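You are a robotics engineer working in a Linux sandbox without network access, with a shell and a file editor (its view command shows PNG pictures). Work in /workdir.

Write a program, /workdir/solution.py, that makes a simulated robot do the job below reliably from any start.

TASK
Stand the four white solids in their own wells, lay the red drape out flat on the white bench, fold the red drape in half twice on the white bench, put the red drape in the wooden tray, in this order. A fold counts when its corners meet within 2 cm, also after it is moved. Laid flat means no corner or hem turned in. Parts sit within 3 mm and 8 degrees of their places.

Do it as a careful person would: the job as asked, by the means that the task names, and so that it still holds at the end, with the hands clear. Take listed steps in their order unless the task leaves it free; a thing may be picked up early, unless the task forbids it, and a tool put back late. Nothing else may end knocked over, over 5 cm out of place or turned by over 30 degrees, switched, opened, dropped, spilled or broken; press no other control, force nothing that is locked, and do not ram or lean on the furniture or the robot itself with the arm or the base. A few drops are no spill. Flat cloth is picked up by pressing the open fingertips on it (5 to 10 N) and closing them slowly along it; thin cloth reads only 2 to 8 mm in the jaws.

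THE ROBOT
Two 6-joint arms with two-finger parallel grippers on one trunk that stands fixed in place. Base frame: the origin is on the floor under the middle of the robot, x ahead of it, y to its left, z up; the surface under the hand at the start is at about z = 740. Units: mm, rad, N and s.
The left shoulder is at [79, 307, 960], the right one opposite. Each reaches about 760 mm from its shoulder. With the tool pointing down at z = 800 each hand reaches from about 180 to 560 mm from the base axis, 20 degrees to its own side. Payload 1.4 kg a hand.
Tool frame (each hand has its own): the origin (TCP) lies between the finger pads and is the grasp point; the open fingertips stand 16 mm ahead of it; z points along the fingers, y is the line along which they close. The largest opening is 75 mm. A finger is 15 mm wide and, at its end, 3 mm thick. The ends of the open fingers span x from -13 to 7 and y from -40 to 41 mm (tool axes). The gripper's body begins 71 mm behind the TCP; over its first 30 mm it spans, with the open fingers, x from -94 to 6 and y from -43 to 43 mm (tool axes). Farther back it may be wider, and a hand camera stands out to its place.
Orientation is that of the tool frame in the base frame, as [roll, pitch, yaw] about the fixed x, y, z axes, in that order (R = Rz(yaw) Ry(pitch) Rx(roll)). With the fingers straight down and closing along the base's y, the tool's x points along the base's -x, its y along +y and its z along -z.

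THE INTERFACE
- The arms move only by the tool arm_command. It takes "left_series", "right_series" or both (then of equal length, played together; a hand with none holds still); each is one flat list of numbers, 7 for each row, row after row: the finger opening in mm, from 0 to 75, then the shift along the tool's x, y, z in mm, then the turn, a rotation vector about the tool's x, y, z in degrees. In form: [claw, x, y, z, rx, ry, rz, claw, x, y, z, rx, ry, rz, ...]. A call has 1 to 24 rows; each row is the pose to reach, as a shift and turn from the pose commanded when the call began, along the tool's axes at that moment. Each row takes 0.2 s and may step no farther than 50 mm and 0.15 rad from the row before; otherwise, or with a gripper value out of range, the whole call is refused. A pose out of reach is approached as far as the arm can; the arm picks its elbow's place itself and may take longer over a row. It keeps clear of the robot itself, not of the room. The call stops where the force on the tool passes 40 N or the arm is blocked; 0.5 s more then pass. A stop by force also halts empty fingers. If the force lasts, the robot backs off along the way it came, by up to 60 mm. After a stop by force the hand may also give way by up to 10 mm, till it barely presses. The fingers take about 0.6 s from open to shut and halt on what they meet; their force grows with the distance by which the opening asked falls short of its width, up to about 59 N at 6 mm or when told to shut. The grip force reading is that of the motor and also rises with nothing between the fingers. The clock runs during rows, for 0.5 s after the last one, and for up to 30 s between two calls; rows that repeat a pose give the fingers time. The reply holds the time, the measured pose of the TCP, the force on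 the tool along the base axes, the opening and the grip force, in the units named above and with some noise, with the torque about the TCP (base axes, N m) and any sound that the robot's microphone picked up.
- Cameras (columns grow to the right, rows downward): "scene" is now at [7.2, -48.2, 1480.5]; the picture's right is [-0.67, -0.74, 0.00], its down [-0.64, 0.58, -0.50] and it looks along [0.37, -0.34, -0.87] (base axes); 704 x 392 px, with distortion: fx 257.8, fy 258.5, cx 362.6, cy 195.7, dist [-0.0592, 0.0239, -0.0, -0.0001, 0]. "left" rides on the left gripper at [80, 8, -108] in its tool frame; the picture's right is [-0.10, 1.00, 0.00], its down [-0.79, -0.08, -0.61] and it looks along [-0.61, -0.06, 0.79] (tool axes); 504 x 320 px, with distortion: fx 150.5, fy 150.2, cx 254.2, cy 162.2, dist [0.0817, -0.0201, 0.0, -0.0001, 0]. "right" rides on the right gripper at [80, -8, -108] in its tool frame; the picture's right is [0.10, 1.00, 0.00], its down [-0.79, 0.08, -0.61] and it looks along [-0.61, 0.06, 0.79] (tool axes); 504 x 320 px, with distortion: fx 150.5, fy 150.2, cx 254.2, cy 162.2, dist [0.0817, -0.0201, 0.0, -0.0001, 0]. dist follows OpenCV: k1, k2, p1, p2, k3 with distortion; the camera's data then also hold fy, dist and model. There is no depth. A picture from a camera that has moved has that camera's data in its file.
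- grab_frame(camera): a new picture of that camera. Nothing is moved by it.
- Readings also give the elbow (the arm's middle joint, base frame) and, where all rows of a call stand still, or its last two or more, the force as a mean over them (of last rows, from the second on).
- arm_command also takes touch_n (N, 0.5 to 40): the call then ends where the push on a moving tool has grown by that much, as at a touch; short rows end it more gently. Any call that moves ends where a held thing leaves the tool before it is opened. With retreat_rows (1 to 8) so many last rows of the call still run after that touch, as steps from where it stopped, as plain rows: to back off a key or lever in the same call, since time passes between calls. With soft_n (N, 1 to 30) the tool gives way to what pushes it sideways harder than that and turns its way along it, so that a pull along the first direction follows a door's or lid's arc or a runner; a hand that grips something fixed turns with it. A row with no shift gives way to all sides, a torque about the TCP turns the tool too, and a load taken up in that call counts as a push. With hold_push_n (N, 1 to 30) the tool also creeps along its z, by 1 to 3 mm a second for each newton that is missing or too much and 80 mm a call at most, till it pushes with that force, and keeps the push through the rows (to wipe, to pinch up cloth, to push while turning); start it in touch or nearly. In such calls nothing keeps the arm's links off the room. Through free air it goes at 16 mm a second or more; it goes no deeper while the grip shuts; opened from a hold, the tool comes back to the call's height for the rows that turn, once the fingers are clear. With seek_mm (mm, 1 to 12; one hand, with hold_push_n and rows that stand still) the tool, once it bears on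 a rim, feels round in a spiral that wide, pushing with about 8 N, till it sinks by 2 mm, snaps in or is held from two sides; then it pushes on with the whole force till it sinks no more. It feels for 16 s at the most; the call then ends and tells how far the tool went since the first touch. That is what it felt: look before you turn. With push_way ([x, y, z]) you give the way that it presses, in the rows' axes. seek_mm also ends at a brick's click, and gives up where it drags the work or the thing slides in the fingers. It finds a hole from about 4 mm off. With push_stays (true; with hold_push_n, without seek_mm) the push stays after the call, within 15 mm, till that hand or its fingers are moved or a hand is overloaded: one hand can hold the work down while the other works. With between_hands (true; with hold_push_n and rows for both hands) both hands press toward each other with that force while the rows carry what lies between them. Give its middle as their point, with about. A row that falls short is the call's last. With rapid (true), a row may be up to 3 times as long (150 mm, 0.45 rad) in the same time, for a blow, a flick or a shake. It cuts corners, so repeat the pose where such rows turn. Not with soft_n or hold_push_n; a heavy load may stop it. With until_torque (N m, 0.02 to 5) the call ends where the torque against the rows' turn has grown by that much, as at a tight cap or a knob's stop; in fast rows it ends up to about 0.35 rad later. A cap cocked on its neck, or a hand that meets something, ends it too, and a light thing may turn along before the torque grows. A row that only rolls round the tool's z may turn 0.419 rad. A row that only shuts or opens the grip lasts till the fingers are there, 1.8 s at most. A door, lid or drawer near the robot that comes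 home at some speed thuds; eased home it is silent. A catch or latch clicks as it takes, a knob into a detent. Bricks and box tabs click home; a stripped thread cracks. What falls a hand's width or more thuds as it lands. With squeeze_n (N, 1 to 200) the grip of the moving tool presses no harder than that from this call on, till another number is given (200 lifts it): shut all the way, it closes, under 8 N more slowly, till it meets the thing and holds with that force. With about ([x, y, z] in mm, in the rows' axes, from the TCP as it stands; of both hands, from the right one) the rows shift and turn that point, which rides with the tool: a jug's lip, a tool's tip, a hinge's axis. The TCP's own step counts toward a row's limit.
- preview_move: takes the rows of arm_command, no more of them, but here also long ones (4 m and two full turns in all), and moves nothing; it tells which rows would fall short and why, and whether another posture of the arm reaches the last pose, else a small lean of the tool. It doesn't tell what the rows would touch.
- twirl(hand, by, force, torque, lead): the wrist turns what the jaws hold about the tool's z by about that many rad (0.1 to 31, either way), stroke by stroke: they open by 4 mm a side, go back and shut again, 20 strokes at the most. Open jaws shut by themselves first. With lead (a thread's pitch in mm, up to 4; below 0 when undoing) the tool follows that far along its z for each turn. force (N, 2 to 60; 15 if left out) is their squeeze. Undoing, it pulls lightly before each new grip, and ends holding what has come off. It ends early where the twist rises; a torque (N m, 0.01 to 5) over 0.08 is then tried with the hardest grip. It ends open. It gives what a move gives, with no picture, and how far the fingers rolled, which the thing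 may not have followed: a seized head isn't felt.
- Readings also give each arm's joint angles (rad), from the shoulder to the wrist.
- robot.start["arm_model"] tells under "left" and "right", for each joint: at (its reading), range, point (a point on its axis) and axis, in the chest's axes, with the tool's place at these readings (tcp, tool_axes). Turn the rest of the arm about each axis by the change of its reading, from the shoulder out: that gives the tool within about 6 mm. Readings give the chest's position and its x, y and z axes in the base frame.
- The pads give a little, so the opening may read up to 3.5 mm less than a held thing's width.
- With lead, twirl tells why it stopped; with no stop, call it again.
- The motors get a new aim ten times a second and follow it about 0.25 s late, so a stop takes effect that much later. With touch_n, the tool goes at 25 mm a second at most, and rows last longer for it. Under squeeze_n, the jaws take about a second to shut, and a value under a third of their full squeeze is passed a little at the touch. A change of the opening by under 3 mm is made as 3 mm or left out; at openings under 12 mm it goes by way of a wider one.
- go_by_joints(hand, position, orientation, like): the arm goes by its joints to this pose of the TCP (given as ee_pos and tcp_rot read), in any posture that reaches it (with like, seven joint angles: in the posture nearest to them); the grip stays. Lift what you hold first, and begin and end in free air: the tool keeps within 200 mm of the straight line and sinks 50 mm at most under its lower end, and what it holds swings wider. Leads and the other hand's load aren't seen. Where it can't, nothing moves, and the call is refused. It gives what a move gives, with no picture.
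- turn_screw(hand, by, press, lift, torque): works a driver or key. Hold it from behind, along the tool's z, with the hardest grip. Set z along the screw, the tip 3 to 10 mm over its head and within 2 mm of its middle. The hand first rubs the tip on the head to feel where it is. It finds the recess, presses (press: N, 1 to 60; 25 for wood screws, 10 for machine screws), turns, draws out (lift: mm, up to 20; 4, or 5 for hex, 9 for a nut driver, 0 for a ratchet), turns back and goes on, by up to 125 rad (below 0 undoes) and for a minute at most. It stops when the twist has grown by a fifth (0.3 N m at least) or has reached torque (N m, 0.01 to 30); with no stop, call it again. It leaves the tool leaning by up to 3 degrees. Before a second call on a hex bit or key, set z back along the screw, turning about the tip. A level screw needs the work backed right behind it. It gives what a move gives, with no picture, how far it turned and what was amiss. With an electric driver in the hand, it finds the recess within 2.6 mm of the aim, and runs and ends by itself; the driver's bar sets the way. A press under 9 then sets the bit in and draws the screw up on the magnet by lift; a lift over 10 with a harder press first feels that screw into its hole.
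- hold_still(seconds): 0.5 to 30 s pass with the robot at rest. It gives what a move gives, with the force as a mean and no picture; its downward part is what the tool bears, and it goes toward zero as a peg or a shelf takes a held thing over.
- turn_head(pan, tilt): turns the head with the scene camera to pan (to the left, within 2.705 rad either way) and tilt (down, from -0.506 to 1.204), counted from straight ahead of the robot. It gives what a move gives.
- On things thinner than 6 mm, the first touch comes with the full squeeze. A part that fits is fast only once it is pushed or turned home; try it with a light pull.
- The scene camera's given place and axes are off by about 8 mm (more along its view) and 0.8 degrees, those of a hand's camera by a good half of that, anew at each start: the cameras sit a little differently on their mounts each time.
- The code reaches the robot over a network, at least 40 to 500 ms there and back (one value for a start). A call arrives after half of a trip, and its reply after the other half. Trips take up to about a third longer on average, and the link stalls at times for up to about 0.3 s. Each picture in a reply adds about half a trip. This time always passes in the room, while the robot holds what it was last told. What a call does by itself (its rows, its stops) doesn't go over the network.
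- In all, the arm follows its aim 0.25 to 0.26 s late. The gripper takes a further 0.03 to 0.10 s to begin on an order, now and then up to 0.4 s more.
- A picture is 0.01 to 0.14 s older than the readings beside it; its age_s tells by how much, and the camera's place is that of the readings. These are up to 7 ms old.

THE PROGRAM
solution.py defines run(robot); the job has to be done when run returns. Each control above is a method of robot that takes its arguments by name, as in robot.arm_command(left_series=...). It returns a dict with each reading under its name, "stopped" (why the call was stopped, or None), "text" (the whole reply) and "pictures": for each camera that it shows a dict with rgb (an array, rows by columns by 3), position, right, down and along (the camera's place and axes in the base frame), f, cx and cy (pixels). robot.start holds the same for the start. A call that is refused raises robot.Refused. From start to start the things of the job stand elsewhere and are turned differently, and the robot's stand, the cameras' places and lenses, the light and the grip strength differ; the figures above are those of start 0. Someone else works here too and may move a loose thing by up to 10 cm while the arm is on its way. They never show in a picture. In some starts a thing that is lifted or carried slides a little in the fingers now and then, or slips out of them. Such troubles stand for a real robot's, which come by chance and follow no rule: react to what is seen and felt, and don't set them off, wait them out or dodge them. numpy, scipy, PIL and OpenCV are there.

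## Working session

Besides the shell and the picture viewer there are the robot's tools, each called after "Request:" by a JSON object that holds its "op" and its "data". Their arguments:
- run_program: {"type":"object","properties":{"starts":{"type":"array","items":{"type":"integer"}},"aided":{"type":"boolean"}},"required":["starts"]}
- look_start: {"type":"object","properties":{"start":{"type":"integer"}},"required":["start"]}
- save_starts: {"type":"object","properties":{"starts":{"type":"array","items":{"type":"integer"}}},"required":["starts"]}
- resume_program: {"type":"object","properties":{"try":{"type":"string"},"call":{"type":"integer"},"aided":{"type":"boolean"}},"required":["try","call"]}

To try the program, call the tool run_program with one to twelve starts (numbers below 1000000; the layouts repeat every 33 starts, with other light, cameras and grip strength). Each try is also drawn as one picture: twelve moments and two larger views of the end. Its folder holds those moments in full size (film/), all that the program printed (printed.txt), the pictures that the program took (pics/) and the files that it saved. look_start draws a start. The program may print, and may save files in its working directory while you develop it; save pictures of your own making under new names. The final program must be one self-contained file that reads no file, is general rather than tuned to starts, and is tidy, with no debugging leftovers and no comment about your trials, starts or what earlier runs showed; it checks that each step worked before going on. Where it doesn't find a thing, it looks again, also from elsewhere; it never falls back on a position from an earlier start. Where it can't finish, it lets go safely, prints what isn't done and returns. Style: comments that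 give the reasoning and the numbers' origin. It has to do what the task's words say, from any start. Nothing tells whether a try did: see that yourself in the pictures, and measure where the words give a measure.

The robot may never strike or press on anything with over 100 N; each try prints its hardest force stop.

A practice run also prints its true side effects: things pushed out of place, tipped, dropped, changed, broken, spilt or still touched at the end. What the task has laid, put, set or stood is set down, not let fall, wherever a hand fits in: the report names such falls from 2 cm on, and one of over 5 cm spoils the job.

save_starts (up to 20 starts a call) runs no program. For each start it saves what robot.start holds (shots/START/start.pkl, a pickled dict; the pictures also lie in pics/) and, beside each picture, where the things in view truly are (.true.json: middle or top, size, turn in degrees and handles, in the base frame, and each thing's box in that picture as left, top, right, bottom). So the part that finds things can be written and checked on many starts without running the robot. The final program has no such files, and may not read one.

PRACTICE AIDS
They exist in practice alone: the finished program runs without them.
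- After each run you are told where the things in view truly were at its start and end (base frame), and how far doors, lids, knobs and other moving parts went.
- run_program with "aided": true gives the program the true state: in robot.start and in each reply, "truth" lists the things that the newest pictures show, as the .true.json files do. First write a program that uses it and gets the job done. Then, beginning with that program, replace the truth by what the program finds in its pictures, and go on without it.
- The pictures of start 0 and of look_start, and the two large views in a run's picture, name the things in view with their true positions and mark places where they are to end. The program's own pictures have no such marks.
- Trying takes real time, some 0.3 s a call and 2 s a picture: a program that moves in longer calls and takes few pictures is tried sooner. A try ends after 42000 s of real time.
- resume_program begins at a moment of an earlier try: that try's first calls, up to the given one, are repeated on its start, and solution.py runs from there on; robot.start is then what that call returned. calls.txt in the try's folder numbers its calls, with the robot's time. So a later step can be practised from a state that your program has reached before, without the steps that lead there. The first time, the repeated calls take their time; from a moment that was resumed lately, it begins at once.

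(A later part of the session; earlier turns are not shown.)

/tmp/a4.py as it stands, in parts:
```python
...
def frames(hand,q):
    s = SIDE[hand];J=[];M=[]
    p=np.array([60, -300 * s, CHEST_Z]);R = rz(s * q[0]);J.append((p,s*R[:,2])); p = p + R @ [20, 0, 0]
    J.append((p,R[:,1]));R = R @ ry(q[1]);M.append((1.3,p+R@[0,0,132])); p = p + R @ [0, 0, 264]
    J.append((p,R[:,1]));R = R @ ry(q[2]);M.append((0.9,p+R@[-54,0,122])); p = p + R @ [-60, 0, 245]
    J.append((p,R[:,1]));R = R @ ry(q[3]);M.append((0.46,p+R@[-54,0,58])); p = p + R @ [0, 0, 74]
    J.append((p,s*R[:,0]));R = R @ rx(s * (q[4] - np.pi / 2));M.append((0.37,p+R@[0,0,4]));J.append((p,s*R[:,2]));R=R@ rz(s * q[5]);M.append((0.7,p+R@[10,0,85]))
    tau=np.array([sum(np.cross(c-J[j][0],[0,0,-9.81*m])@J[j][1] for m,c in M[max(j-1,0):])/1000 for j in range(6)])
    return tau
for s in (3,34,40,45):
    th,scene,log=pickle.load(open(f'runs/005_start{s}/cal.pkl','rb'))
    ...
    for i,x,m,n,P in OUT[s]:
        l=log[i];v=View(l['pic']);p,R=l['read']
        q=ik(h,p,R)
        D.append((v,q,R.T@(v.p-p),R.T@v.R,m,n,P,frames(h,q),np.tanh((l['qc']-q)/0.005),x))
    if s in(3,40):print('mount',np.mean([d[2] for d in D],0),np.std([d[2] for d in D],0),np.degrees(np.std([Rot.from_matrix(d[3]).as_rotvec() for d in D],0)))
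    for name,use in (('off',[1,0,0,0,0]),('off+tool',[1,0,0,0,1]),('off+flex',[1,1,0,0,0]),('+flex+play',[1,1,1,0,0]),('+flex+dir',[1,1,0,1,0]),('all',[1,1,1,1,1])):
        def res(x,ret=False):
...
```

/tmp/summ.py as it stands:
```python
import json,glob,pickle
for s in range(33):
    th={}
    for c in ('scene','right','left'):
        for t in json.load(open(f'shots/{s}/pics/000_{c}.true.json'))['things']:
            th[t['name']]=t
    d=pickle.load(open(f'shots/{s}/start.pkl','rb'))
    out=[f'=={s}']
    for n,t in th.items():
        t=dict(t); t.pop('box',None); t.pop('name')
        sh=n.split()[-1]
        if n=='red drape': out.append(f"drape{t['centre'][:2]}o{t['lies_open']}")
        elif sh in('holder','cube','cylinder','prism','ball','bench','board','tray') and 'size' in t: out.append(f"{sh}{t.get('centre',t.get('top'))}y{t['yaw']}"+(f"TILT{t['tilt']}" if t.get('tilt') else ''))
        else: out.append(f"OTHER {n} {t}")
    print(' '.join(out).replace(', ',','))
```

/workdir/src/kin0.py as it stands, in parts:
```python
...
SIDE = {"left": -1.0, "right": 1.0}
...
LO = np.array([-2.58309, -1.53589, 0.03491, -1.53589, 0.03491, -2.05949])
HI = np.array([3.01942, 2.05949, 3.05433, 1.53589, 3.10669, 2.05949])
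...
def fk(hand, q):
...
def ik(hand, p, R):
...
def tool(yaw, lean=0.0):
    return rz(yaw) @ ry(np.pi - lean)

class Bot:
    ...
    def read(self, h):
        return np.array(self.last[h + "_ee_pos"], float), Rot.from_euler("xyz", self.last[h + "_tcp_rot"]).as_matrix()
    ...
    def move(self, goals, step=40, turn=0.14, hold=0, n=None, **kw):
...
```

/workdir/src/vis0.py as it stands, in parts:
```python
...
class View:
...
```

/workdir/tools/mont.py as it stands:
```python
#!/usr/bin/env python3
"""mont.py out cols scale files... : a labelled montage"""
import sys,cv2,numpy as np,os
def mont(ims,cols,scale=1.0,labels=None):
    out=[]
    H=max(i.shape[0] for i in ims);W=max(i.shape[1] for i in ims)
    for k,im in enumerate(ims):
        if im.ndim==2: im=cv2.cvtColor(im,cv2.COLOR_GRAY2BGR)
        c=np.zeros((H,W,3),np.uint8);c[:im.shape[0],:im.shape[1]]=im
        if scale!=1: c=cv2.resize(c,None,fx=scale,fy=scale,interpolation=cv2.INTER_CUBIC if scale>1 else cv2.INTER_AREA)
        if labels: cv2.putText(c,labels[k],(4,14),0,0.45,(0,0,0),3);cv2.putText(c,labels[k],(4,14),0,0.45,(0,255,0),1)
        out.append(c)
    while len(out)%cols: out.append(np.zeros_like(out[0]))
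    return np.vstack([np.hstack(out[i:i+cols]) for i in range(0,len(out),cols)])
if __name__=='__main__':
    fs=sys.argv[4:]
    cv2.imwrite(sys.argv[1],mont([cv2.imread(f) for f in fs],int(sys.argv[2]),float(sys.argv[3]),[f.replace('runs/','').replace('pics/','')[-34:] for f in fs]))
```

```bash
cd /workdir && python3 - <<'E'
exec(open('/workdir/src/kin0.py').read());exec(open('/workdir/src/vis0.py').read())
import pickle
np.set_printoptions(precision=3,suppress=True,linewidth=150)
for h in SIDE:
    A=[]
    for s in range(33):
        d=pickle.load(open(f'shots/{s}/start.pkl','rb'));v=View(d['pictures'][h]);p=np.array(d[h+'_ee_pos']);R=Rot.from_euler('xyz',d[h+'_tcp_rot']).as_matrix()
        A.append([*R.T@(v.p-p),*Rot.from_matrix(R.T@v.R).as_euler('ZYZ',degrees=True)])
    print(h,np.mean(A,0),np.std(A,0))
E
python3 - <<'E'
s=open('/tmp/a4.py').read()
s=s.replace("p,R=l['read']\n","p,R=l['read'];d=pickle.load(open('shots/0/start.pkl','rb'));v0=View(d['pictures'][h]);p0=np.array(d[h+'_ee_pos']);R0=Rot.from_euler('xyz',d[h+'_tcp_rot']).as_matrix();R=v.R@(R0.T@v0.R).T;p=v.p-R@R0.T@(v0.p-p0)\n")
s=s.replace("('off+tool',[1,0,0,0,1]),","").replace(",('all',[1,1,1,1,1])","")
open('/tmp/a4.py','w').write(s)
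E
python3 /tmp/a4.py
```

```text
left [  79.955    7.67  -107.138 -174.428   37.735  -89.989] [0.878 0.693 0.275 0.077 0.066 0.07 ]
right [  79.727   -7.806 -108.402  174.395   37.745  -89.991] [0.316 0.332 0.148 0.083 0.061 0.091]
mount [  80.86    7.91 -107.43] [0. 0. 0.] [0. 0. 0.]
3 off res 0.348 off [ 0.88 -0.03 -0.16 -0.61  2.09 -0.03] mount [ 7.26  3.97  0.28  0.13 -0.16 -0.05]
3 off+flex res 0.309 off [ 0.69 -2.39  1.63 -1.07  2.01 -0.13] mount [ 7.14  3.59  3.31  0.12 -0.14 -0.05] [ 0.    0.12 -0.12  0.72  1.36 -0.3 ]
3 +flex+play res 0.293 off [ 0.68 -1.42  0.87 -2.16  2.   -0.15] mount [ 7.19  3.61  2.41  0.15 -0.12 -0.05] [-0.    0.1  -0.08  0.48  1.82 -0.1 ] [ -0.    -0.52   0.35   1.22  -0.21 -12.15]
3 +flex+dir res 0.233 off [ 0.71 -1.11  0.72 -0.93  2.   -0.11] mount [ 6.79  3.54 -0.38  0.09 -0.11 -0.05] [-0.    0.08 -0.07  0.33  0.69 -0.2 ] [-0.17 -0.06 -0.02 -0.03 -0.05  0.04]
free 0.143593349772439
34 off res 0.448 off [ 0.26  0.5   0.05 -2.43 -0.06 -2.88] mount [ 9.44  0.89 -9.3   0.08 -1.18 -0.01]
34 off+flex res 0.398 off [ 0.43  0.98  3.29 -3.08 -0.02 -2.93] mount [  7.45   1.33 -11.32   0.16  -0.59  -0.02] [-0.   -0.02 -0.63  0.56 -1.62  0.07]
34 +flex+play res 0.397 off [ 0.46  0.61  2.64 -3.95 -0.01 -2.93] mount [  7.37   1.31 -11.     0.15  -0.6   -0.01] [-0.   -0.01 -0.63  0.63 -1.74  0.06] [-0.    0.26  0.71  0.85  0.06  0.71]
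34 +flex+dir res 0.323 off [ 0.08  0.03  2.47 -2.46 -0.06 -2.99] mount [ 9.47  1.38 -9.17  0.2  -0.75 -0.02] [ 0.    0.02 -0.43  0.35 -0.68  0.04] [-0.13 -0.04 -0.03 -0.11 -0.04 -0.1 ]
free 0.20204924116167192
mount [  79.49   -8.   -108.6 ] [0. 0. 0.] [0. 0. 0.]
40 off res 0.464 off [ 0.34 -0.09  1.17 -0.38  0.88 -1.64] mount [-1.79 -3.84 -5.24  0.08 -0.3   0.04]
40 off+flex res 0.460 off [ 0.43 -0.37 -0.6  -0.09  0.9  -1.6 ] mount [-2.   -3.83 -4.46  0.1  -0.38  0.04] [ 0.    0.02  0.3  -0.15  0.62  0.3 ]
40 +flex+play res 0.449 off [ 0.44  0.39 -0.75  0.11  0.89 -1.56] mount [-1.01 -3.7  -7.95  0.12 -0.22  0.03] [-0.   -0.02  0.34 -0.83  0.29  0.2 ] [ 0.    0.15 -0.29  0.06 -0.3  14.28]
40 +flex+dir res 0.337 off [ 0.49 -0.99 -0.46  0.34  0.88 -1.68] mount [-0.13 -3.05 -4.79  0.25 -0.42  0.04] [-0.    0.06  0.28 -0.27  0.22  0.26] [-0.16 -0.09 -0.03 -0.11 -0.13 -0.21]
free 0.16862575988842005
45 off res 0.352 off [-0.17  0.28 -0.13 -2.56 -0.04 -2.86] mount [-1.3   6.11 -0.43  0.6   0.09 -0.09]
45 off+flex res 0.349 off [-0.21  0.63 -3.06 -1.68 -0.   -2.84] mount [-0.54  5.84  2.02  0.57  0.15 -0.09] [ 0.   -0.01  0.34 -0.17  0.19  0.21]
45 +flex+play res 0.348 off [-0.19  0.59 -2.92 -1.08 -0.   -2.82] mount [-0.03  5.94  1.36  0.58  0.22 -0.09] [ 0.   -0.02  0.39 -0.34  0.53  0.1 ] [ 0.    0.25 -0.66 -0.43 -0.13 11.1 ]
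45 +flex+dir res 0.241 off [-0.06  0.45 -1.71 -1.5   0.01 -2.87] mount [ 0.3   4.66 -2.24  0.43 -0.11 -0.09] [ 0.    0.01  0.14 -0.2   0.35  0.1 ] [-0.17 -0.04 -0.02 -0.04 -0.09 -0.09]
free 0.15988116526465798
```

```bash
cd /workdir && cat > src/e3.py <<'E'

import pickle
def run(robot):
    b = Bot(robot)
    rng = np.random.default_rng(1)
    log = []; h = "left"
    b.move({"right": ([200, -520, 1000], tool(-1.0))})
    def rec(tag, r):
        b.last = r
        log.append(dict(tag=tag, t=r["t"], qc=ik(h, *b.cmd[h]), q=np.delete(r[h + "_joint angles"], 2), qr=ik(h, *b.read(h)), f=r[h + "_contact_force"], m=r[h + "_wrist_torque"]))
    b.cmd[h] = (np.array([400, 300, 950.]), tool(0, 0.2))
    robot.go_by_joints(hand=h, position=[400, 300, 950.], orientation=list(Rot.from_matrix(tool(0, 0.2)).as_euler("xyz")))
    n = 0
    while n < 60:
        R = tool(rng.uniform(-1, 1), rng.uniform(-0.2, 0.9)); p = np.array([rng.uniform(280, 700), rng.uniform(50, 500), rng.uniform(880, 1000)])
        q = ik(h, p, R)
        if q is None or (q < LO + .1).any() or (q > HI - .1).any() or q[2] < 0.6: continue
        n += 1
        rec("move", b.move({h: (p, R)}, step=40 if n % 2 else 15, turn=0.14 if n % 2 else 0.05))
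        for i in range(3): rec("hold", robot.hold_still(seconds=0.5))
    b.move({h: ([480, 400, 900], tool(0.2, 0.3))})
    q0 = ik(h, *b.cmd[h])
    for d in np.r_[np.arange(0, 3.6, .2), np.arange(3.6, -3.6, -.2), np.arange(-3.6, 3.6, .2)]:
        rec("ramp", b.move({h: fk(h, q0 + np.radians(d) * np.array([1, 1, -1, 1, 1, 1]))}))
    pickle.dump(log, open("dyn.pkl", "wb"))
E
cat src/kin0.py src/e3.py > solution.py
```

```text
(no output)
```

Request:
{"op": "run_program", "data": {"starts": [3,34], "aided": true}}

```text
start 3: the program ran to its end; ended at 545 s after 342 calls; force stops 0; side effects: none; picture: runs/006_start3/film.png
truly, at the start (base frame, mm): wooden holder middle [518.0, 488.0, 752.0], turned 123.0 degrees; white cube middle [228.0, 381.0, 770.0], turned -77.0 degrees; white cylinder middle [336.0, 376.0, 783.0], turned 109.0 degrees; white six-sided prism middle [278.0, 503.0, 779.0], turned -68.0 degrees; white ball middle [209.0, 463.0, 774.0], turned -77.0 degrees; red drape middle [380.0, 122.0, 759.0], its own corners [[412.0, 154.0, 741.0], [303.0, 226.0, 741.0], [370.0, 54.0, 741.0], [491.0, 42.0, 741.0]], 25% lying open; white bench top [496.0, 140.0, 740.0], turned 90.0 degrees; drape tray top [343.0, -281.0, 745.0], turned -92.0 degrees; parts board middle [257.0, 431.0, 747.0], turned -77.0 degrees; wooden tray middle [343.0, -281.0, 754.0], turned -92.0 degrees
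truly, at the end (base frame, mm): wooden holder middle [518.0, 488.0, 752.0], turned 123.0 degrees; white cube middle [228.0, 381.0, 770.0], turned -77.0 degrees; white cylinder middle [336.0, 376.0, 783.0], turned 109.0 degrees; white six-sided prism middle [278.0, 503.0, 779.0], turned -68.0 degrees; white ball middle [209.0, 463.0, 774.0], turned -77.0 degrees; red drape middle [380.0, 122.0, 759.0], its own corners [[412.0, 154.0, 741.0], [303.0, 226.0, 741.0], [370.0, 54.0, 741.0], [491.0, 42.0, 741.0]], 25% lying open; white bench top [496.0, 140.0, 740.0], turned 90.0 degrees; drape tray top [343.0, -281.0, 745.0], turned -92.0 degrees; parts board middle [257.0, 431.0, 747.0], turned -77.0 degrees; wooden tray middle [343.0, -281.0, 754.0], turned -92.0 degrees

start 34: the program ran to its end; ended at 527 s after 342 calls; force stops 0; side effects: none; picture: runs/006_start34/film.png
truly, at the start (base frame, mm): wooden holder middle [511.0, 524.0, 752.0], turned 50.0 degrees; white cube middle [234.0, 455.0, 770.0], turned -93.0 degrees; white cylinder middle [388.0, 456.0, 764.0], turned -86.0 degrees; white six-sided prism middle [321.0, 588.0, 776.0], turned -102.0 degrees; white ball middle [238.0, 538.0, 774.0], turned -93.0 degrees; red drape middle [443.0, 166.0, 758.0], its own corners [[483.0, 195.0, 740.0], [377.0, 268.0, 745.0], [440.0, 133.0, 741.0], [558.0, 116.0, 741.0]], 23% lying open; drape tray top [326.0, -211.0, 745.0], turned -95.0 degrees; parts board middle [276.0, 494.0, 747.0], turned -93.0 degrees; wooden tray middle [326.0, -211.0, 754.0], turned -95.0 degrees
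truly, at the end (base frame, mm): wooden holder middle [511.0, 524.0, 752.0], turned 50.0 degrees; white cube middle [234.0, 455.0, 770.0], turned -93.0 degrees; white cylinder middle [388.0, 456.0, 764.0], turned -86.0 degrees; white six-sided prism middle [321.0, 588.0, 776.0], turned -102.0 degrees; white ball middle [238.0, 538.0, 774.0], turned -93.0 degrees; red drape middle [443.0, 166.0, 758.0], its own corners [[483.0, 195.0, 740.0], [377.0, 268.0, 745.0], [440.0, 133.0, 741.0], [558.0, 116.0, 741.0]], 23% lying open; drape tray top [326.0, -211.0, 745.0], turned -95.0 degrees; parts board middle [276.0, 494.0, 747.0], turned -93.0 degrees; wooden tray middle [326.0, -211.0, 754.0], turned -95.0 degrees
```

```bash
cd /workdir && cat > tools/plot.py <<'E'
import cv2,numpy as np
COL=[(200,0,0),(0,0,220),(0,150,0),(0,140,255),(160,0,160),(0,0,0)]
def plot(series,title='',size=(330,260),line=False):
    im=np.full((size[1],size[0],3),255,np.uint8)
    X=np.concatenate([s[0] for s in series]);Y=np.concatenate([s[1] for s in series])
    x0,x1,y0,y1=X.min(),X.max()+1e-9,Y.min(),Y.max()+1e-9
    f=lambda x,y:(int(40+(x-x0)/(x1-x0)*(size[0]-50)),int(size[1]-20-(y-y0)/(y1-y0)*(size[1]-40)))
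    cv2.line(im,f(x0,0),f(x1,0),(200,200,200));cv2.line(im,f(0,y0),f(0,y1),(200,200,200))
    for k,(x,y) in enumerate(series):
        P=[f(a,b) for a,b in zip(x,y)]
        for p in P: cv2.circle(im,p,2,COL[k%6],-1)
        if line: cv2.polylines(im,[np.array(P)],False,COL[k%6])
    for t,p in ((title,(60,12)),('%.2f'%y1,(0,24)),('%.2f'%y0,(0,size[1]-20)),('%.2f'%x0,(35,size[1]-5)),('%.2f'%x1,(size[0]-45,size[1]-5))): cv2.putText(im,t,p,0,0.4,(0,0,0))
    return im
E
cat > /tmp/a5.py <<'E'
exec(open('/tmp/a4.py').read().split('for s in (3,34')[0].replace("    return tau","    return tau,J"))
from plot import plot
import glob
ims=[]
for f in sorted(glob.glob('runs/*/dyn.pkl')):
    L=pickle.load(open(f,'rb'));h='left'
    qc=np.degrees([l['qc'] for l in L]);q=np.degrees([l['qr'] for l in L]);qj=np.degrees([l['q'] for l in L]);tag=np.array([l['tag'] for l in L])
    print('qr-qj',(q-qj).mean(0),(q-qj).std(0))
    T=[];G=[]
    for l in L:
        g,J=frames(h,l['qr']);p=fk(h,l['qr'])[0];G.append(g)
        T.append([a@(np.cross(p-c,l['f'])/1000+l['m']) for c,a in J])
    T=np.array(T);G=np.array(G);e=qc-q
    for j in range(6):
        k=np.polyfit(e[:,j],T[:,j],1);print(j,'kp',-k[0]*57.3,k[1],'res deg',np.std(T[:,j]-np.polyval(k,e[:,j]))/abs(k[0]))
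    m=np.where(tag=='move')[0]
    for k in (1,2,3): print('drift fast',np.abs(q[m+k]-q[m+k-1])[::2].mean(0),'slow',np.abs(q[m+k]-q[m+k-1])[1::2].mean(0),'jointreads',np.abs(qj[m+k]-qj[m+k-1]).mean(0))
    r=tag=='ramp'
    ims+=[plot([(qc[r,j]-qc[r,j][0],q[r,j]-qc[r,j][0])],f'ramp j{j}',line=True) for j in range(6)]
    ims+=[plot([(G[m+3,j][k::2],e[m+3,j][k::2]) if j else (q[m+3,j][k::2],e[m+3,j][k::2]) for k in (0,1)],f'cmd-q vs grav j{j}') for j in range(6)]
cv2.imwrite('v/a.png',mont(ims,6))
E
python3 /tmp/a5.py
```

```text
qr-qj [-0.    0.   -0.    0.   -0.01 -0.01] [0.04 0.05 0.08 0.08 0.05 0.05]
0 kp 30.850772657639972 -0.016154475244259746 res deg 0.7957189231024819
1 kp -26.61800246940276 0.3131792455715209 res deg 1.095007876642346
2 kp 94.6174002970283 0.2186550451548269 res deg 0.6006955875069859
3 kp -38.4443323319969 0.5854365502824793 res deg 1.746492409325735
4 kp -0.6035749532983166 -0.004666646278446809 res deg 15.824812129702483
5 kp 5.4673040283463825 0.0034891103344582217 res deg 1.5704035689801767
drift fast [0.17 0.18 0.29 1.56 0.76 1.55] slow [0.06 0.11 0.2  0.65 0.39 0.47] jointreads [0.1  0.13 0.22 1.08 0.57 1.01]
drift fast [0.01 0.02 0.04 0.03 0.01 0.01] slow [0.01 0.03 0.06 0.05 0.02 0.02] jointreads [0.01 0.01 0.02 0.   0.01 0.01]
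drift fast [0.01 0.02 0.04 0.03 0.01 0.02] slow [0.01 0.04 0.06 0.05 0.02 0.02] jointreads [0.01 0.01 0.02 0.01 0.   0.  ]
qr-qj [-0. -0.  0. -0.  0.  0.] [0.04 0.06 0.08 0.07 0.05 0.05]
0 kp 38.859974676256556 -0.023001946167050393 res deg 0.6134430385904053
1 kp -32.80421705887584 0.3087437875520593 res deg 0.916957571305569
2 kp 110.89516368849932 0.299672728523871 res deg 0.392479624768865
3 kp -35.51275857289908 0.651610206665251 res deg 1.957643822081437
4 kp -1.7125569905484246 -7.102021317163261e-06 res deg 5.63915843139878
5 kp 4.620569192552734 0.0024649103498531146 res deg 1.8746547100551798
drift fast [0.18 0.18 0.31 1.66 0.76 1.68] slow [0.07 0.14 0.23 0.65 0.36 0.5 ] jointreads [0.12 0.16 0.26 1.15 0.56 1.07]
drift fast [0.01 0.03 0.06 0.05 0.01 0.01] slow [0.01 0.03 0.05 0.04 0.01 0.02] jointreads [0.01 0.01 0.03 0.   0.   0.  ]
drift fast [0.01 0.03 0.05 0.04 0.01 0.02] slow [0.01 0.03 0.06 0.05 0.02 0.02] jointreads [0.01 0.   0.02 0.   0.   0.  ]
```

View /workdir/v/a.png

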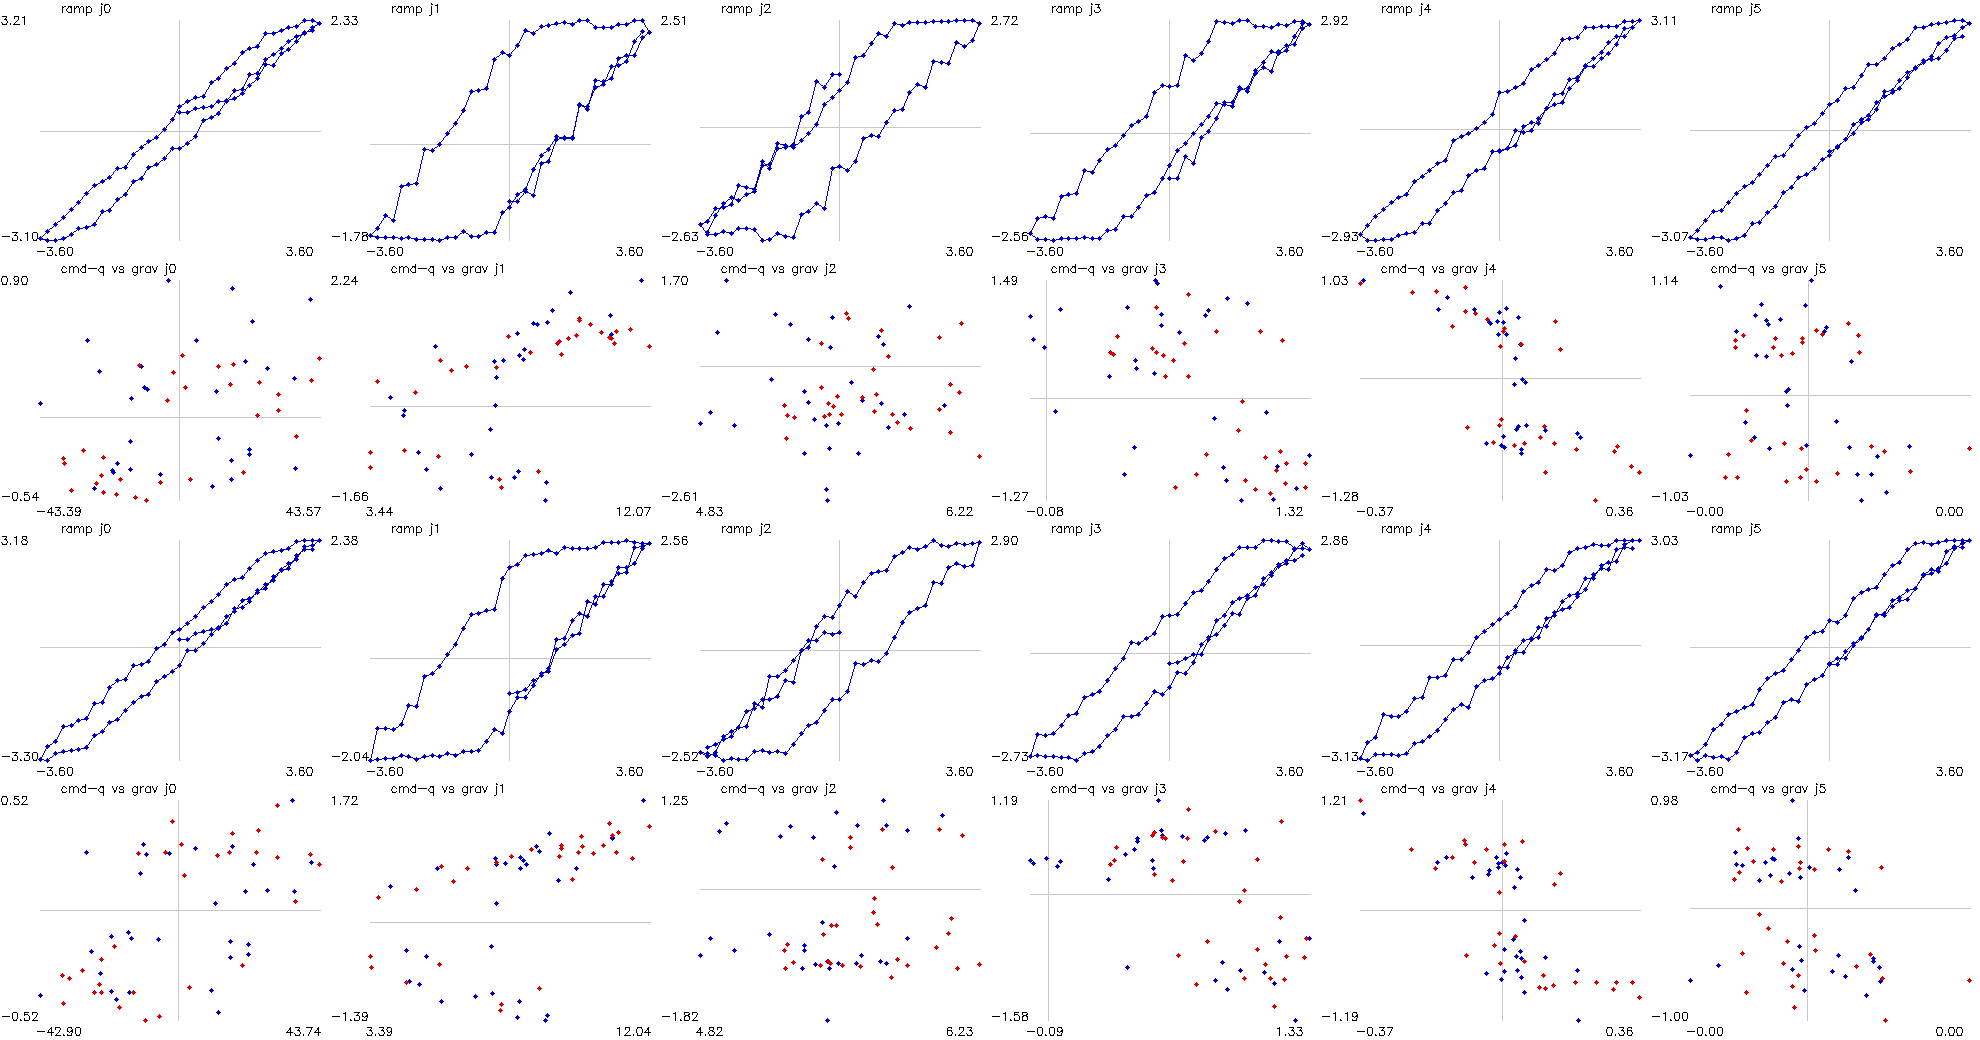

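```bash
cd /workdir && mkdir -p old && mv src/e?.py src/kin0.py src/vis0.py old/ && sed -i 's#/workdir/src/kin0#/workdir/old/kin0#; s#/workdir/src/vis0#/workdir/old/vis0#' /tmp/a2.py && cp /tmp/a[2345].py /tmp/summ.py old/ && cat > src/00_head.py <<'E'
"""Seat four solids in their wells, then spread, fold and stow a drape."""
import itertools

import cv2
import numpy as np
from scipy.optimize import least_squares
from scipy.spatial.transform import Rotation

BENCH_Z = 740.0
UP = np.array([0.0, 0.0, 1.0])


class Failed(Exception):
    """A step could not be done; the text says why."""


def rx(a):
    c, s = np.cos(a), np.sin(a)
    return np.array([[1, 0, 0], [0, c, -s], [0, s, c]])


def ry(a):
    c, s = np.cos(a), np.sin(a)
    return np.array([[c, 0, s], [0, 1, 0], [-s, 0, c]])


def rz(a):
    c, s = np.cos(a), np.sin(a)
    return np.array([[c, -s, 0], [s, c, 0], [0, 0, 1]])


def turn_matrix(vector):
    return cv2.Rodrigues(np.asarray(vector, float))[0]


def turn_vector(matrix):
    return cv2.Rodrigues(np.asarray(matrix, float))[0].ravel()


def norm(v):
    return np.linalg.norm(v, axis=-1)


def unit(v):
    v = np.asarray(v, float)
    return v / np.maximum(norm(v), 1e-9)[..., None]


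def heading(v):
    return np.arctan2(v[1], v[0])


def level(angle):
    """The level unit vector with that heading."""
    return np.array([np.cos(angle), np.sin(angle), 0.0])


def wrap(angle, period=2 * np.pi):
    return (angle + period / 2) % period - period / 2


def at_height(p, z):
    return np.array([p[0], p[1], z], float)
E
cat > src/10_kin.py <<'E'
# ---------------------------------------------------------------- kinematics
# Link lengths and ranges are those of robot.start["arm_model"] with every
# joint turned back to zero; its fixed third joint is left out.

SIDE = {"left": -1.0, "right": 1.0}
SHOULDER = {hand: np.array([60.0, -300.0 * s, 960.0]) for hand, s in SIDE.items()}
Q_LOW = np.array([-2.583, -1.536, 0.035, -1.536, 0.035, -2.059])
Q_HIGH = np.array([3.019, 2.059, 3.054, 1.536, 3.107, 2.059])
SHOULDER_OUT, UPPER_ARM, WRIST = 20.0, 264.0, 74.0
FOREARM = np.array([-60.0, 0.0, 245.0])
HAND = np.array([44.0, 0.0, 166.3])
ELBOW_STRAIGHT = np.arctan2(-FOREARM[0], FOREARM[2])
TIP = 16.0  # the fingertips stand this far ahead of the TCP


def chain(hand, q):
    """A point on each joint's axis, the axes, and the tool's place and turn."""
    s = SIDE[hand]
    R = rz(s * q[0])
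    across = R[:, 1]
    shoulder = SHOULDER[hand] + SHOULDER_OUT * R[:, 0]
    R = R @ ry(q[1])
    elbow = shoulder + UPPER_ARM * R[:, 2]
    R = R @ ry(q[2])
    wrist = elbow + R @ FOREARM
    R = R @ ry(q[3])
    knuckle, swing = wrist + WRIST * R[:, 2], s * R[:, 0]
    R = R @ rx(s * (q[4] - np.pi / 2)) @ rz(s * q[5])
    points = np.array([SHOULDER[hand], shoulder, elbow, wrist, knuckle, knuckle])
    axes = np.array([s * UP, across, across, across, swing, s * R[:, 2]])
    return points, axes, knuckle + R @ HAND, R


def forward(hand, q):
    return chain(hand, q)[2:]


def jacobian(hand, q, point=None):
    """How a point of the tool (rows 0-2) and its turn (rows 3-5) follow the joints."""
    points, axes, p, _ = chain(hand, q)
    return np.vstack([np.cross(axes, (p if point is None else point) - points).T, axes.T])


def inverse(hand, p, R):
    """Elbow-up joint angles; for a pose too far out, those of the stretched arm."""
    s = SIDE[hand]
    w = p - R @ HAND - SHOULDER[hand]
    azimuth = heading(w)
    M = rz(-azimuth) @ R
    swing = np.arccos(np.clip(s * M[1, 2], -1, 1))
    pitch = np.arctan2(M[0, 2], M[2, 2]) % (2 * np.pi)
    roll = s * heading(((ry(pitch) @ rx(s * (swing - np.pi / 2))).T @ M)[:, 0])
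    out = np.hypot(w[0], w[1]) - SHOULDER_OUT - WRIST * np.sin(pitch)
    up = w[2] - WRIST * np.cos(pitch)
    fore = np.hypot(FOREARM[0], FOREARM[2])
    cosine = (out ** 2 + up ** 2 - UPPER_ARM ** 2 - fore ** 2) / (2 * UPPER_ARM * fore)
    bend = np.arccos(np.clip(cosine, -1, 1))
    lift = np.arctan2(out, up) - np.arctan2(fore * np.sin(bend), UPPER_ARM + fore * np.cos(bend))
    elbow = bend + ELBOW_STRAIGHT
    return np.array([s * azimuth, lift, elbow, pitch - lift - elbow, swing, roll])


def leeway(q):
    """Radians left to the nearest joint stop, stretched elbow or wrist singularity."""
    return min((q - Q_LOW).min(), (Q_HIGH - q).min(),
               0.5 * (q[2] - ELBOW_STRAIGHT - 0.15), 1.25 - abs(q[4] - np.pi / 2))


def tool_turn(yaw, lean=0.0):
    """Fingers down and closing across the heading yaw, their tips leaning toward it."""
    return rz(yaw) @ ry(np.pi - lean)
E
cat > src/20_motion.py <<'E'
# -------------------------------------------------------------------- motion

# The joints are springs (N m per rad) with dry friction: each comes to rest
# short of its aim by DEAD_BAND, half the width of its hysteresis loop.
STIFFNESS = np.array([80.0, 80.0, 80.0, 10.0, 10.0, 10.0])
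DEAD_BAND = np.radians([0.33, 1.15, 0.9, 0.65, 0.5, 0.5])
ROW_MM, ROW_RAD, CALL_ROWS = 48.0, 0.145, 24  # just inside arm_command's limits
OPEN = 75.0


class Arm:
    """One arm: what it was told, what it reads, and how its readings err."""

    def __init__(self, hand, reading):
        self.hand = hand
        self.offset = np.zeros(6)  # true joint angles less the read ones
        self.update(reading)
        self.told = self.read      # the pose that the next rows count from
        self.aim = self.q          # the true joint angles that are aimed at
        self.drag = np.zeros(6)    # the way that each joint last moved, -1 to 1
        self.push = np.zeros(3)    # the force that the tool is asked to exert
        self.claw = OPEN

    def update(self, reading):
        turn = Rotation.from_euler("xyz", reading[self.hand + "_tcp_rot"]).as_matrix()
        self.read = (np.array(reading[self.hand + "_ee_pos"], float), turn)
        self.width = float(reading[self.hand + "_width"])
        self.force = np.array(reading[self.hand + "_contact_force"], float)

    @property
    def q(self):
        return inverse(self.hand, *self.read) + self.offset

    @property
    def pose(self):
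        return forward(self.hand, self.q)

    @property
    def goal(self):
        return forward(self.hand, self.aim)

    def leeway(self, p, R):
        return leeway(inverse(self.hand, p, R))

    def line(self, p, R=None, step=30.0, rows=1, start=None):
        """Joint rows that take the tool along a straight line."""
        p0, R0 = start or self.goal
        turn = turn_vector(R0.T @ (R0 if R is None else R))
        n = int(np.ceil(max(rows, norm(p - p0) / step, norm(turn) * 280 / step)))
        return [inverse(self.hand, p0 + t * (p - p0), R0 @ turn_matrix(t * turn))
                for t in np.arange(1, n + 1) / n]

    def order(self, q, push):
        """The pose to command so that the joints come to q and the tool exerts push."""
        self.drag = np.clip(self.drag + (q - self.aim) / 0.002, -1, 1)
        self.aim, self.push = q, push
        points, _, p, _ = chain(self.hand, q)
        band = DEAD_BAND.copy()
        # The shoulder's friction grows with its load, so with the wrist's reach.
        band[1] *= 0.35 + 0.65 * norm((points[3] - points[1])[:2]) / 380
        spring = jacobian(self.hand, q)[:3].T @ push / 1000 / STIFFNESS
        told = q - self.offset + self.drag * band + spring
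        told[2] = max(told[2], ELBOW_STRAIGHT + 0.1)
        return forward(self.hand, np.clip(told, Q_LOW + 0.02, Q_HIGH - 0.02))


class Rig:
    """The robot with its two arms."""

    def __init__(self, robot):
        self.robot = robot
        self.left, self.right = self.arms = [Arm(hand, robot.start) for hand in SIDE]
        self.reply = robot.start

    def note(self, reply):
        self.reply = reply
        for arm in self.arms:
            arm.update(reply)

    def wait(self, seconds):
        self.note(self.robot.hold_still(seconds=seconds))

    def play(self, paths, claw=None, push=(0, 0, 0), rest=2, **options):
        """Run joint rows ({arm: rows}) while the opening and the push ramp to new values.

        The wrists need two rows of rest to catch up. False if a call was stopped.
        """
        n = max(len(path) for path in paths.values())
        tracks = {}
        for arm, path in paths.items():
            claw0, push0 = arm.claw, arm.push
            claw1 = claw0 if claw is None else claw
            knots = np.array([arm.aim] + list(path))
            tracks[arm] = [(*arm.told, claw0)]
            for t in np.arange(1, n + 1) / n:
                q = np.array([np.interp(t, np.linspace(0, 1, len(knots)), k) for k in knots.T])
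                pose = arm.order(q, push0 + t * (np.asarray(push) - push0))
                tracks[arm].append((*pose, claw0 + t * (claw1 - claw0)))
        rows = {arm: [] for arm in tracks}
        for i in range(n):
            steps = {arm: (t[i + 1][0] - t[i][0], turn_vector(t[i][1].T @ t[i + 1][1]))
                     for arm, t in tracks.items()}
            parts = max(1, *(int(np.ceil(max(norm(shift) / ROW_MM, norm(turn) / ROW_RAD)))
                             for shift, turn in steps.values()))
            for arm, (shift, turn) in steps.items():
                p, R, _ = tracks[arm][i]
                rows[arm] += [(p + t * shift, R @ turn_matrix(t * turn), tracks[arm][i + 1][2])
                              for t in np.arange(1, parts + 1) / parts]
        for series in rows.values():
            series += series[-1:] * rest
        for first in range(0, len(series), CALL_ROWS):
            if not self.send({a: r[first:first + CALL_ROWS] for a, r in rows.items()}, options):
                return False
        return True

    def send(self, rows, options):
        series = {}
        for arm, poses in rows.items():
            p0, R0 = arm.told
            series[arm.hand + "_series"] = [
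                float(x) for p, R, claw in poses
                for x in (claw, *(R0.T @ (p - p0)), *np.degrees(turn_vector(R0.T @ R)))]
        self.note(self.robot.arm_command(**series, **options))
        stopped = self.reply["stopped"]
        for arm, poses in rows.items():
            arm.told, arm.claw = poses[-1][:2], poses[-1][2]
        if stopped:
            print("A move was stopped:", stopped)
            for arm in rows:
                self.resync(arm)
        return not stopped

    def resync(self, arm, rise=0.0):
        """Make the commanded pose known again by commanding one in the base frame."""
        p, R = arm.read
        p = p + rise * UP
        try:
            self.note(self.robot.go_by_joints(
                hand=arm.hand, position=p.tolist(),
                orientation=Rotation.from_matrix(R).as_euler("xyz").tolist(),
                like=list(self.reply[arm.hand + "_joint angles"])))
        except self.robot.Refused as refusal:
            print("The commanded pose is taken from the reading:", refusal)
        arm.told, arm.aim = (p, R), inverse(arm.hand, p, R) + arm.offset
        arm.drag, arm.push = np.zeros(6), np.zeros(3)

    def move(self, arm, p, R=None, step=30.0, **options):
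        return self.play({arm: arm.line(p, R, step)}, **options)

    def stay(self, arms, rows, **options):
        """Rows in which only the opening or the push changes."""
        return self.play({arm: [arm.aim] * rows for arm in arms}, **options)
E
cat > src/x_cloth1.py <<'E'
import time
def truth(r): return {t["name"]: t for t in r["truth"]}
def snap(rig, tag, cams=("scene",)):
    for c in cams: r = rig.robot.grab_frame(camera=c)
    d = truth(r).get("red drape")
    print(tag, "t", rig.reply["t"], "real %.0f" % (time.time() - T0), d and (d["own_corners"], d["lies_open"], d["top_z"]), [(a.pose[0].round(), a.width, a.force) for a in rig.arms])
    return d and np.array(d["own_corners"])
def best_turn(arm, p, yaws, leans=np.arange(0, 0.8, 0.1)):
    c = [(min(arm.leeway(p, tool_turn(y, l)), arm.leeway(p + 60 * UP, tool_turn(y, l)), 0.2) - 0.2 * abs(l), y, l) for y in yaws for l in leans]
    s, y, l = max(c); print("turn", s, y, l)
    return tool_turn(y, l)
def pinch(rig, arm, xy, R, claw=36):
    tip = at_height(xy, BENCH_Z + 1) - R[:, 2] * TIP
    rig.move(arm, at_height(tip, 900), R, claw=claw, rest=0)
    rig.move(arm, tip + 25 * UP, R, rest=0)
    rig.move(arm, tip - 4 * UP, R, step=6)
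    print(" before", (arm.pose[0] - tip).round(1), arm.force)
    rig.stay([arm], 3, push=-7 * UP)
    print(" pressed", (arm.pose[0] - tip).round(1), np.degrees(arm.q - arm.aim).round(1), arm.force)
    rig.robot.grab_frame(camera=arm.hand)
    rig.stay([arm], 8, push=-7 * UP, claw=0)
    print(" shut", (arm.pose[0] - tip).round(1), arm.width, arm.force)
    rig.move(arm, tip + 40 * UP, step=10)
    rig.robot.grab_frame(camera=arm.hand)
def both(rig, pl, pr, Rl=None, Rr=None, step=30, **kw):
    a = rig.left.line(np.array(pl, float), Rl, step); b = rig.right.line(np.array(pr, float), Rr, step)
    print("  leeway %.2f %.2f" % (min(map(leeway, a)), min(map(leeway, b))))
    return rig.play({rig.left: a, rig.right: b}, **kw)
T0 = time.time()
E
cat > src/x_run.py <<'E'
def run(robot):
    rig = Rig(robot); L, R = rig.arms
    for a in rig.arms: rig.resync(a)
    both(rig, [250, 450, 980], [250, -350, 980], tool_turn(0.5), tool_turn(0))
    c = snap(rig, "start")
    d = unit(c[3] - c[1]); d[2] = 0
    pinch(rig, L, c[1] + 22 * d, best_turn(L, c[1], [heading(d)]))
    pinch(rig, R, c[3] - 22 * d, best_turn(R, c[3], [heading(d) + np.pi / 2]))
    snap(rig, "both")
    both(rig, [400, 250, 1030], [400, -50, 1030], tool_turn(-0.6, 0.5), tool_turn(0.8, 0.5))
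    robot.turn_head(pan=0.1, tilt=0.95)
    snap(rig, "up")
    for w in (400, 440, 470, 490):
        both(rig, [400, 100 + w / 2, 1050], [400, 100 - w / 2, 1050], step=15)
        snap(rig, f"wide{w}")
    both(rig, [530, 335, 1000], [530, -135, 1000], tool_turn(-0.3, 0.6), tool_turn(0.6, 0.6))
    both(rig, [280, 335, 830], [280, -135, 830], tool_turn(-0.6, 0.2), tool_turn(0.8, 0.2), step=20)
    snap(rig, "laid", ("left", "right", "scene"))
E
cat > tools/b.sh <<'E'
#!/bin/bash
# b.sh [extra files]: concatenates src/NN_*.py and the extras into solution.py
cd /workdir; python3 - "$@" <<'P'
import sys,glob
fs=sorted(glob.glob('src/[0-9]*.py'))+['src/'+a for a in sys.argv[1:]]
s='\n\n\n'.join(open(f).read().strip('\n') for f in fs)+'\n'
compile(s,'solution.py','exec');open('solution.py','w').write(s);print(len(s.splitlines()),'lines')
P
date
E
chmod +x tools/b.sh; tools/b.sh x_cloth1.py x_run.py
```

```text
341 lines
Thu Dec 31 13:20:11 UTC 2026
```

Request:
{"op": "run_program", "data": {"starts": [3], "aided": true}}

```text
start 3: the program ran to its end; ended at 63 s after 38 calls; force stops 0; side effects: none; picture: runs/007_start3/film.png
truly, at the start (base frame, mm): wooden holder middle [518.0, 488.0, 752.0], turned 123.0 degrees; white cube middle [228.0, 381.0, 770.0], turned -77.0 degrees; white cylinder middle [336.0, 376.0, 783.0], turned 109.0 degrees; white six-sided prism middle [278.0, 503.0, 779.0], turned -68.0 degrees; white ball middle [209.0, 463.0, 774.0], turned -77.0 degrees; red drape middle [380.0, 122.0, 759.0], its own corners [[412.0, 154.0, 741.0], [303.0, 226.0, 741.0], [370.0, 54.0, 741.0], [491.0, 42.0, 741.0]], 25% lying open; white bench top [496.0, 140.0, 740.0], turned 90.0 degrees; drape tray top [343.0, -281.0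, 745.0], turned -92.0 degrees; parts board middle [257.0, 431.0, 747.0], turned -77.0 degrees; wooden tray middle [343.0, -281.0, 754.0], turned -92.0 degrees
truly, at the end (base frame, mm): wooden holder middle [518.0, 488.0, 752.0], turned 123.0 degrees; white cube middle [228.0, 381.0, 770.0], turned -77.0 degrees; white cylinder middle [336.0, 376.0, 783.0], turned 109.0 degrees; white six-sided prism middle [278.0, 503.0, 779.0], turned -68.0 degrees; white ball middle [209.0, 463.0, 774.0], turned -77.0 degrees; red drape middle [380.0, 120.0, 757.0], its own corners [[412.0, 154.0, 741.0], [304.0, 232.0, 741.0], [367.0, 50.0, 741.0], [498.0, 32.0, 741.0]], 26% lying open; white bench top [496.0, 140.0, 740.0], turned 90.0 degrees; drape tray top [343.0, -281.0, 745.0], turned -92.0 degrees; parts board middle [257.0, 431.0, 747.0], turned -77.0 degrees; wooden tray middle [343.0, -281.0, 754.0], turned -92.0 degrees
8,  0. ,  0.7])), (array([ 246., -353.,  979.]), 75.0, array([-3.1,  0.6, -2.7]))]
turn 0.2 -0.7746458896063471 0.0
 before [-5.3 -0.7 -0.1] [-0.4  1.   9.4]
 pressed [-5.5 -0.8 -0.5] [ 0.2 -0.8  0.4  1.1 -0.7 -0. ] [-1.9  1.2 15.9]
A move was stopped: stopped in row 5 (left hand): the held thing left the tool; the commanded pose is now the measured one
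 shut [-6.5 -1.8  0.3] 12.0 [-0.5  0.   2.2]
turn 0.12 0.7961504371885495 0.4
 before [1.1 3.5 2.3] [-0.5 -0.2  6.2]
 pressed [0.4 2.8 0.4] [ 0.4 -0.8  0.7 -0.7  0.6 -0.1] [-6.2 -6.4 13.2]
 shut [-1.6  6.7 -0.6] 0.4 [-1.3 -1.2 12.3]
both t 42.0 real 117 ([[412.0, 154.0, 741.0], [304.0, 232.0, 741.0], [367.0, 50.0, 741.0], [498.0, 32.0, 741.0]], 0.26, 802.0) [(array([321., 210., 799.]), 0.0, array([ 1.4, -0.8, -3.1])), (array([466.,  56., 789.]), 0.1, array([-2.1, -2. , -2.5]))]
  leeway 0.49 0.38
up t 45.8 real 121 ([[412.0, 154.0, 741.0], [304.0, 232.0, 741.0], [367.0, 50.0, 741.0], [498.0, 32.0, 741.0]], 0.26, 802.0) [(array([ 401.,  250., 1029.]), 0.0, array([-0.5, -1.2, -3.6])), (array([ 396.,  -53., 1025.]), 0.1, array([-1.7, -1.4, -3.4]))]
  leeway 0.36 0.43
wide400 t 49.6 real 123 ([[412.0, 154.0, 741.0], [304.0, 232.0, 741.0], [367.0, 50.0, 741.0], [498.0, 32.0, 741.0]], 0.26, 802.0) [(array([ 401.,  301., 1048.]), 0.0, array([-6.1, -2.3, -5.5])), (array([ 397., -102., 1046.]), 0.1, array([5.1, 5. , 3.8]))]
  leeway 0.34 0.43
wide440 t 51.6 real 124 ([[412.0, 154.0, 741.0], [304.0, 232.0, 741.0], [367.0, 50.0, 741.0], [498.0, 32.0, 741.0]], 0.26, 802.0) [(array([ 401.,  320., 1049.]), 0.0, array([-3.9, -1.1, -4.5])), (array([ 396., -121., 1047.]), 0.1, array([5.8, 3.8, 2.9]))]
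  leeway 0.32 0.42
wide470 t 53.3 real 126 ([[412.0, 154.0, 741.0], [304.0, 232.0, 741.0], [367.0, 50.0, 741.0], [498.0, 32.0, 741.0]], 0.26, 802.0) [(array([ 400.,  336., 1049.]), 0.0, array([-5.3, -2.6, -5.3])), (array([ 399., -136., 1046.]), 0.1, array([5.4, 4. , 4.3]))]
  leeway 0.31 0.42
wide490 t 55.1 real 128 ([[412.0, 154.0, 741.0], [304.0, 232.0, 741.0], [367.0, 50.0, 741.0], [498.0, 32.0, 741.0]], 0.26, 802.0) [(array([ 399.,  346., 1048.]), 0.0, array([-4.7, -3.8, -5. ])), (array([ 398., -146., 1048.]), 0.1, array([5.4, 1.8, 3.6]))]
  leeway 0.40 0.38
  leeway 0.50 0.43
laid t 62.1 real 134 ([[412.0, 154.0, 741.0], [304.0, 232.0, 741.0], [367.0, 50.0, 741.0], [498.0, 32.0, 741.0]], 0.26, 802.0) [(array([275., 334., 828.]), 0.0, array([ 3.6,  1.3, -0.6])), (array([ 275., -139.,  824.]), 0.1, array([2.5, 0.1, 0.9]))]
```

```bash
cd /workdir && cat > tools/crop.py <<'E'
#!/usr/bin/env python3
"""crop.py out cols scale x0 y0 x1 y1 files"""
import sys,cv2
from mont import mont
a=sys.argv;x0,y0,x1,y1=map(int,a[4:8]);fs=a[8:]
cv2.imwrite(a[1],mont([cv2.imread(f)[y0:y1,x0:x1] for f in fs],int(a[2]),float(a[3]),[f.replace('runs/','').replace('pics/','')[-30:] for f in fs]))
E
chmod +x tools/crop.py; ls runs/007_start3/pics/*.png | tr '\n' ' '; tools/crop.py v/a.jpg 4 2.5 155 80 355 230 $(ls runs/007_start3/pics/*{left,right}.png | grep -v 000_ | sort | head -4)
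```

```text
runs/007_start3/pics/000_left.png runs/007_start3/pics/000_right.png runs/007_start3/pics/000_scene.png runs/007_start3/pics/005_scene.png runs/007_start3/pics/011_left.png runs/007_start3/pics/016_left.png runs/007_start3/pics/023_right.png runs/007_start3/pics/027_right.png runs/007_start3/pics/028_scene.png runs/007_start3/pics/031_scene.png runs/007_start3/pics/033_scene.png runs/007_start3/pics/035_scene.png runs/007_start3/pics/037_scene.png runs/007_start3/pics/039_scene.png runs/007_start3/pics/043_left.png runs/007_start3/pics/044_right.png runs/007_start3/pics/045_scene.png 
```

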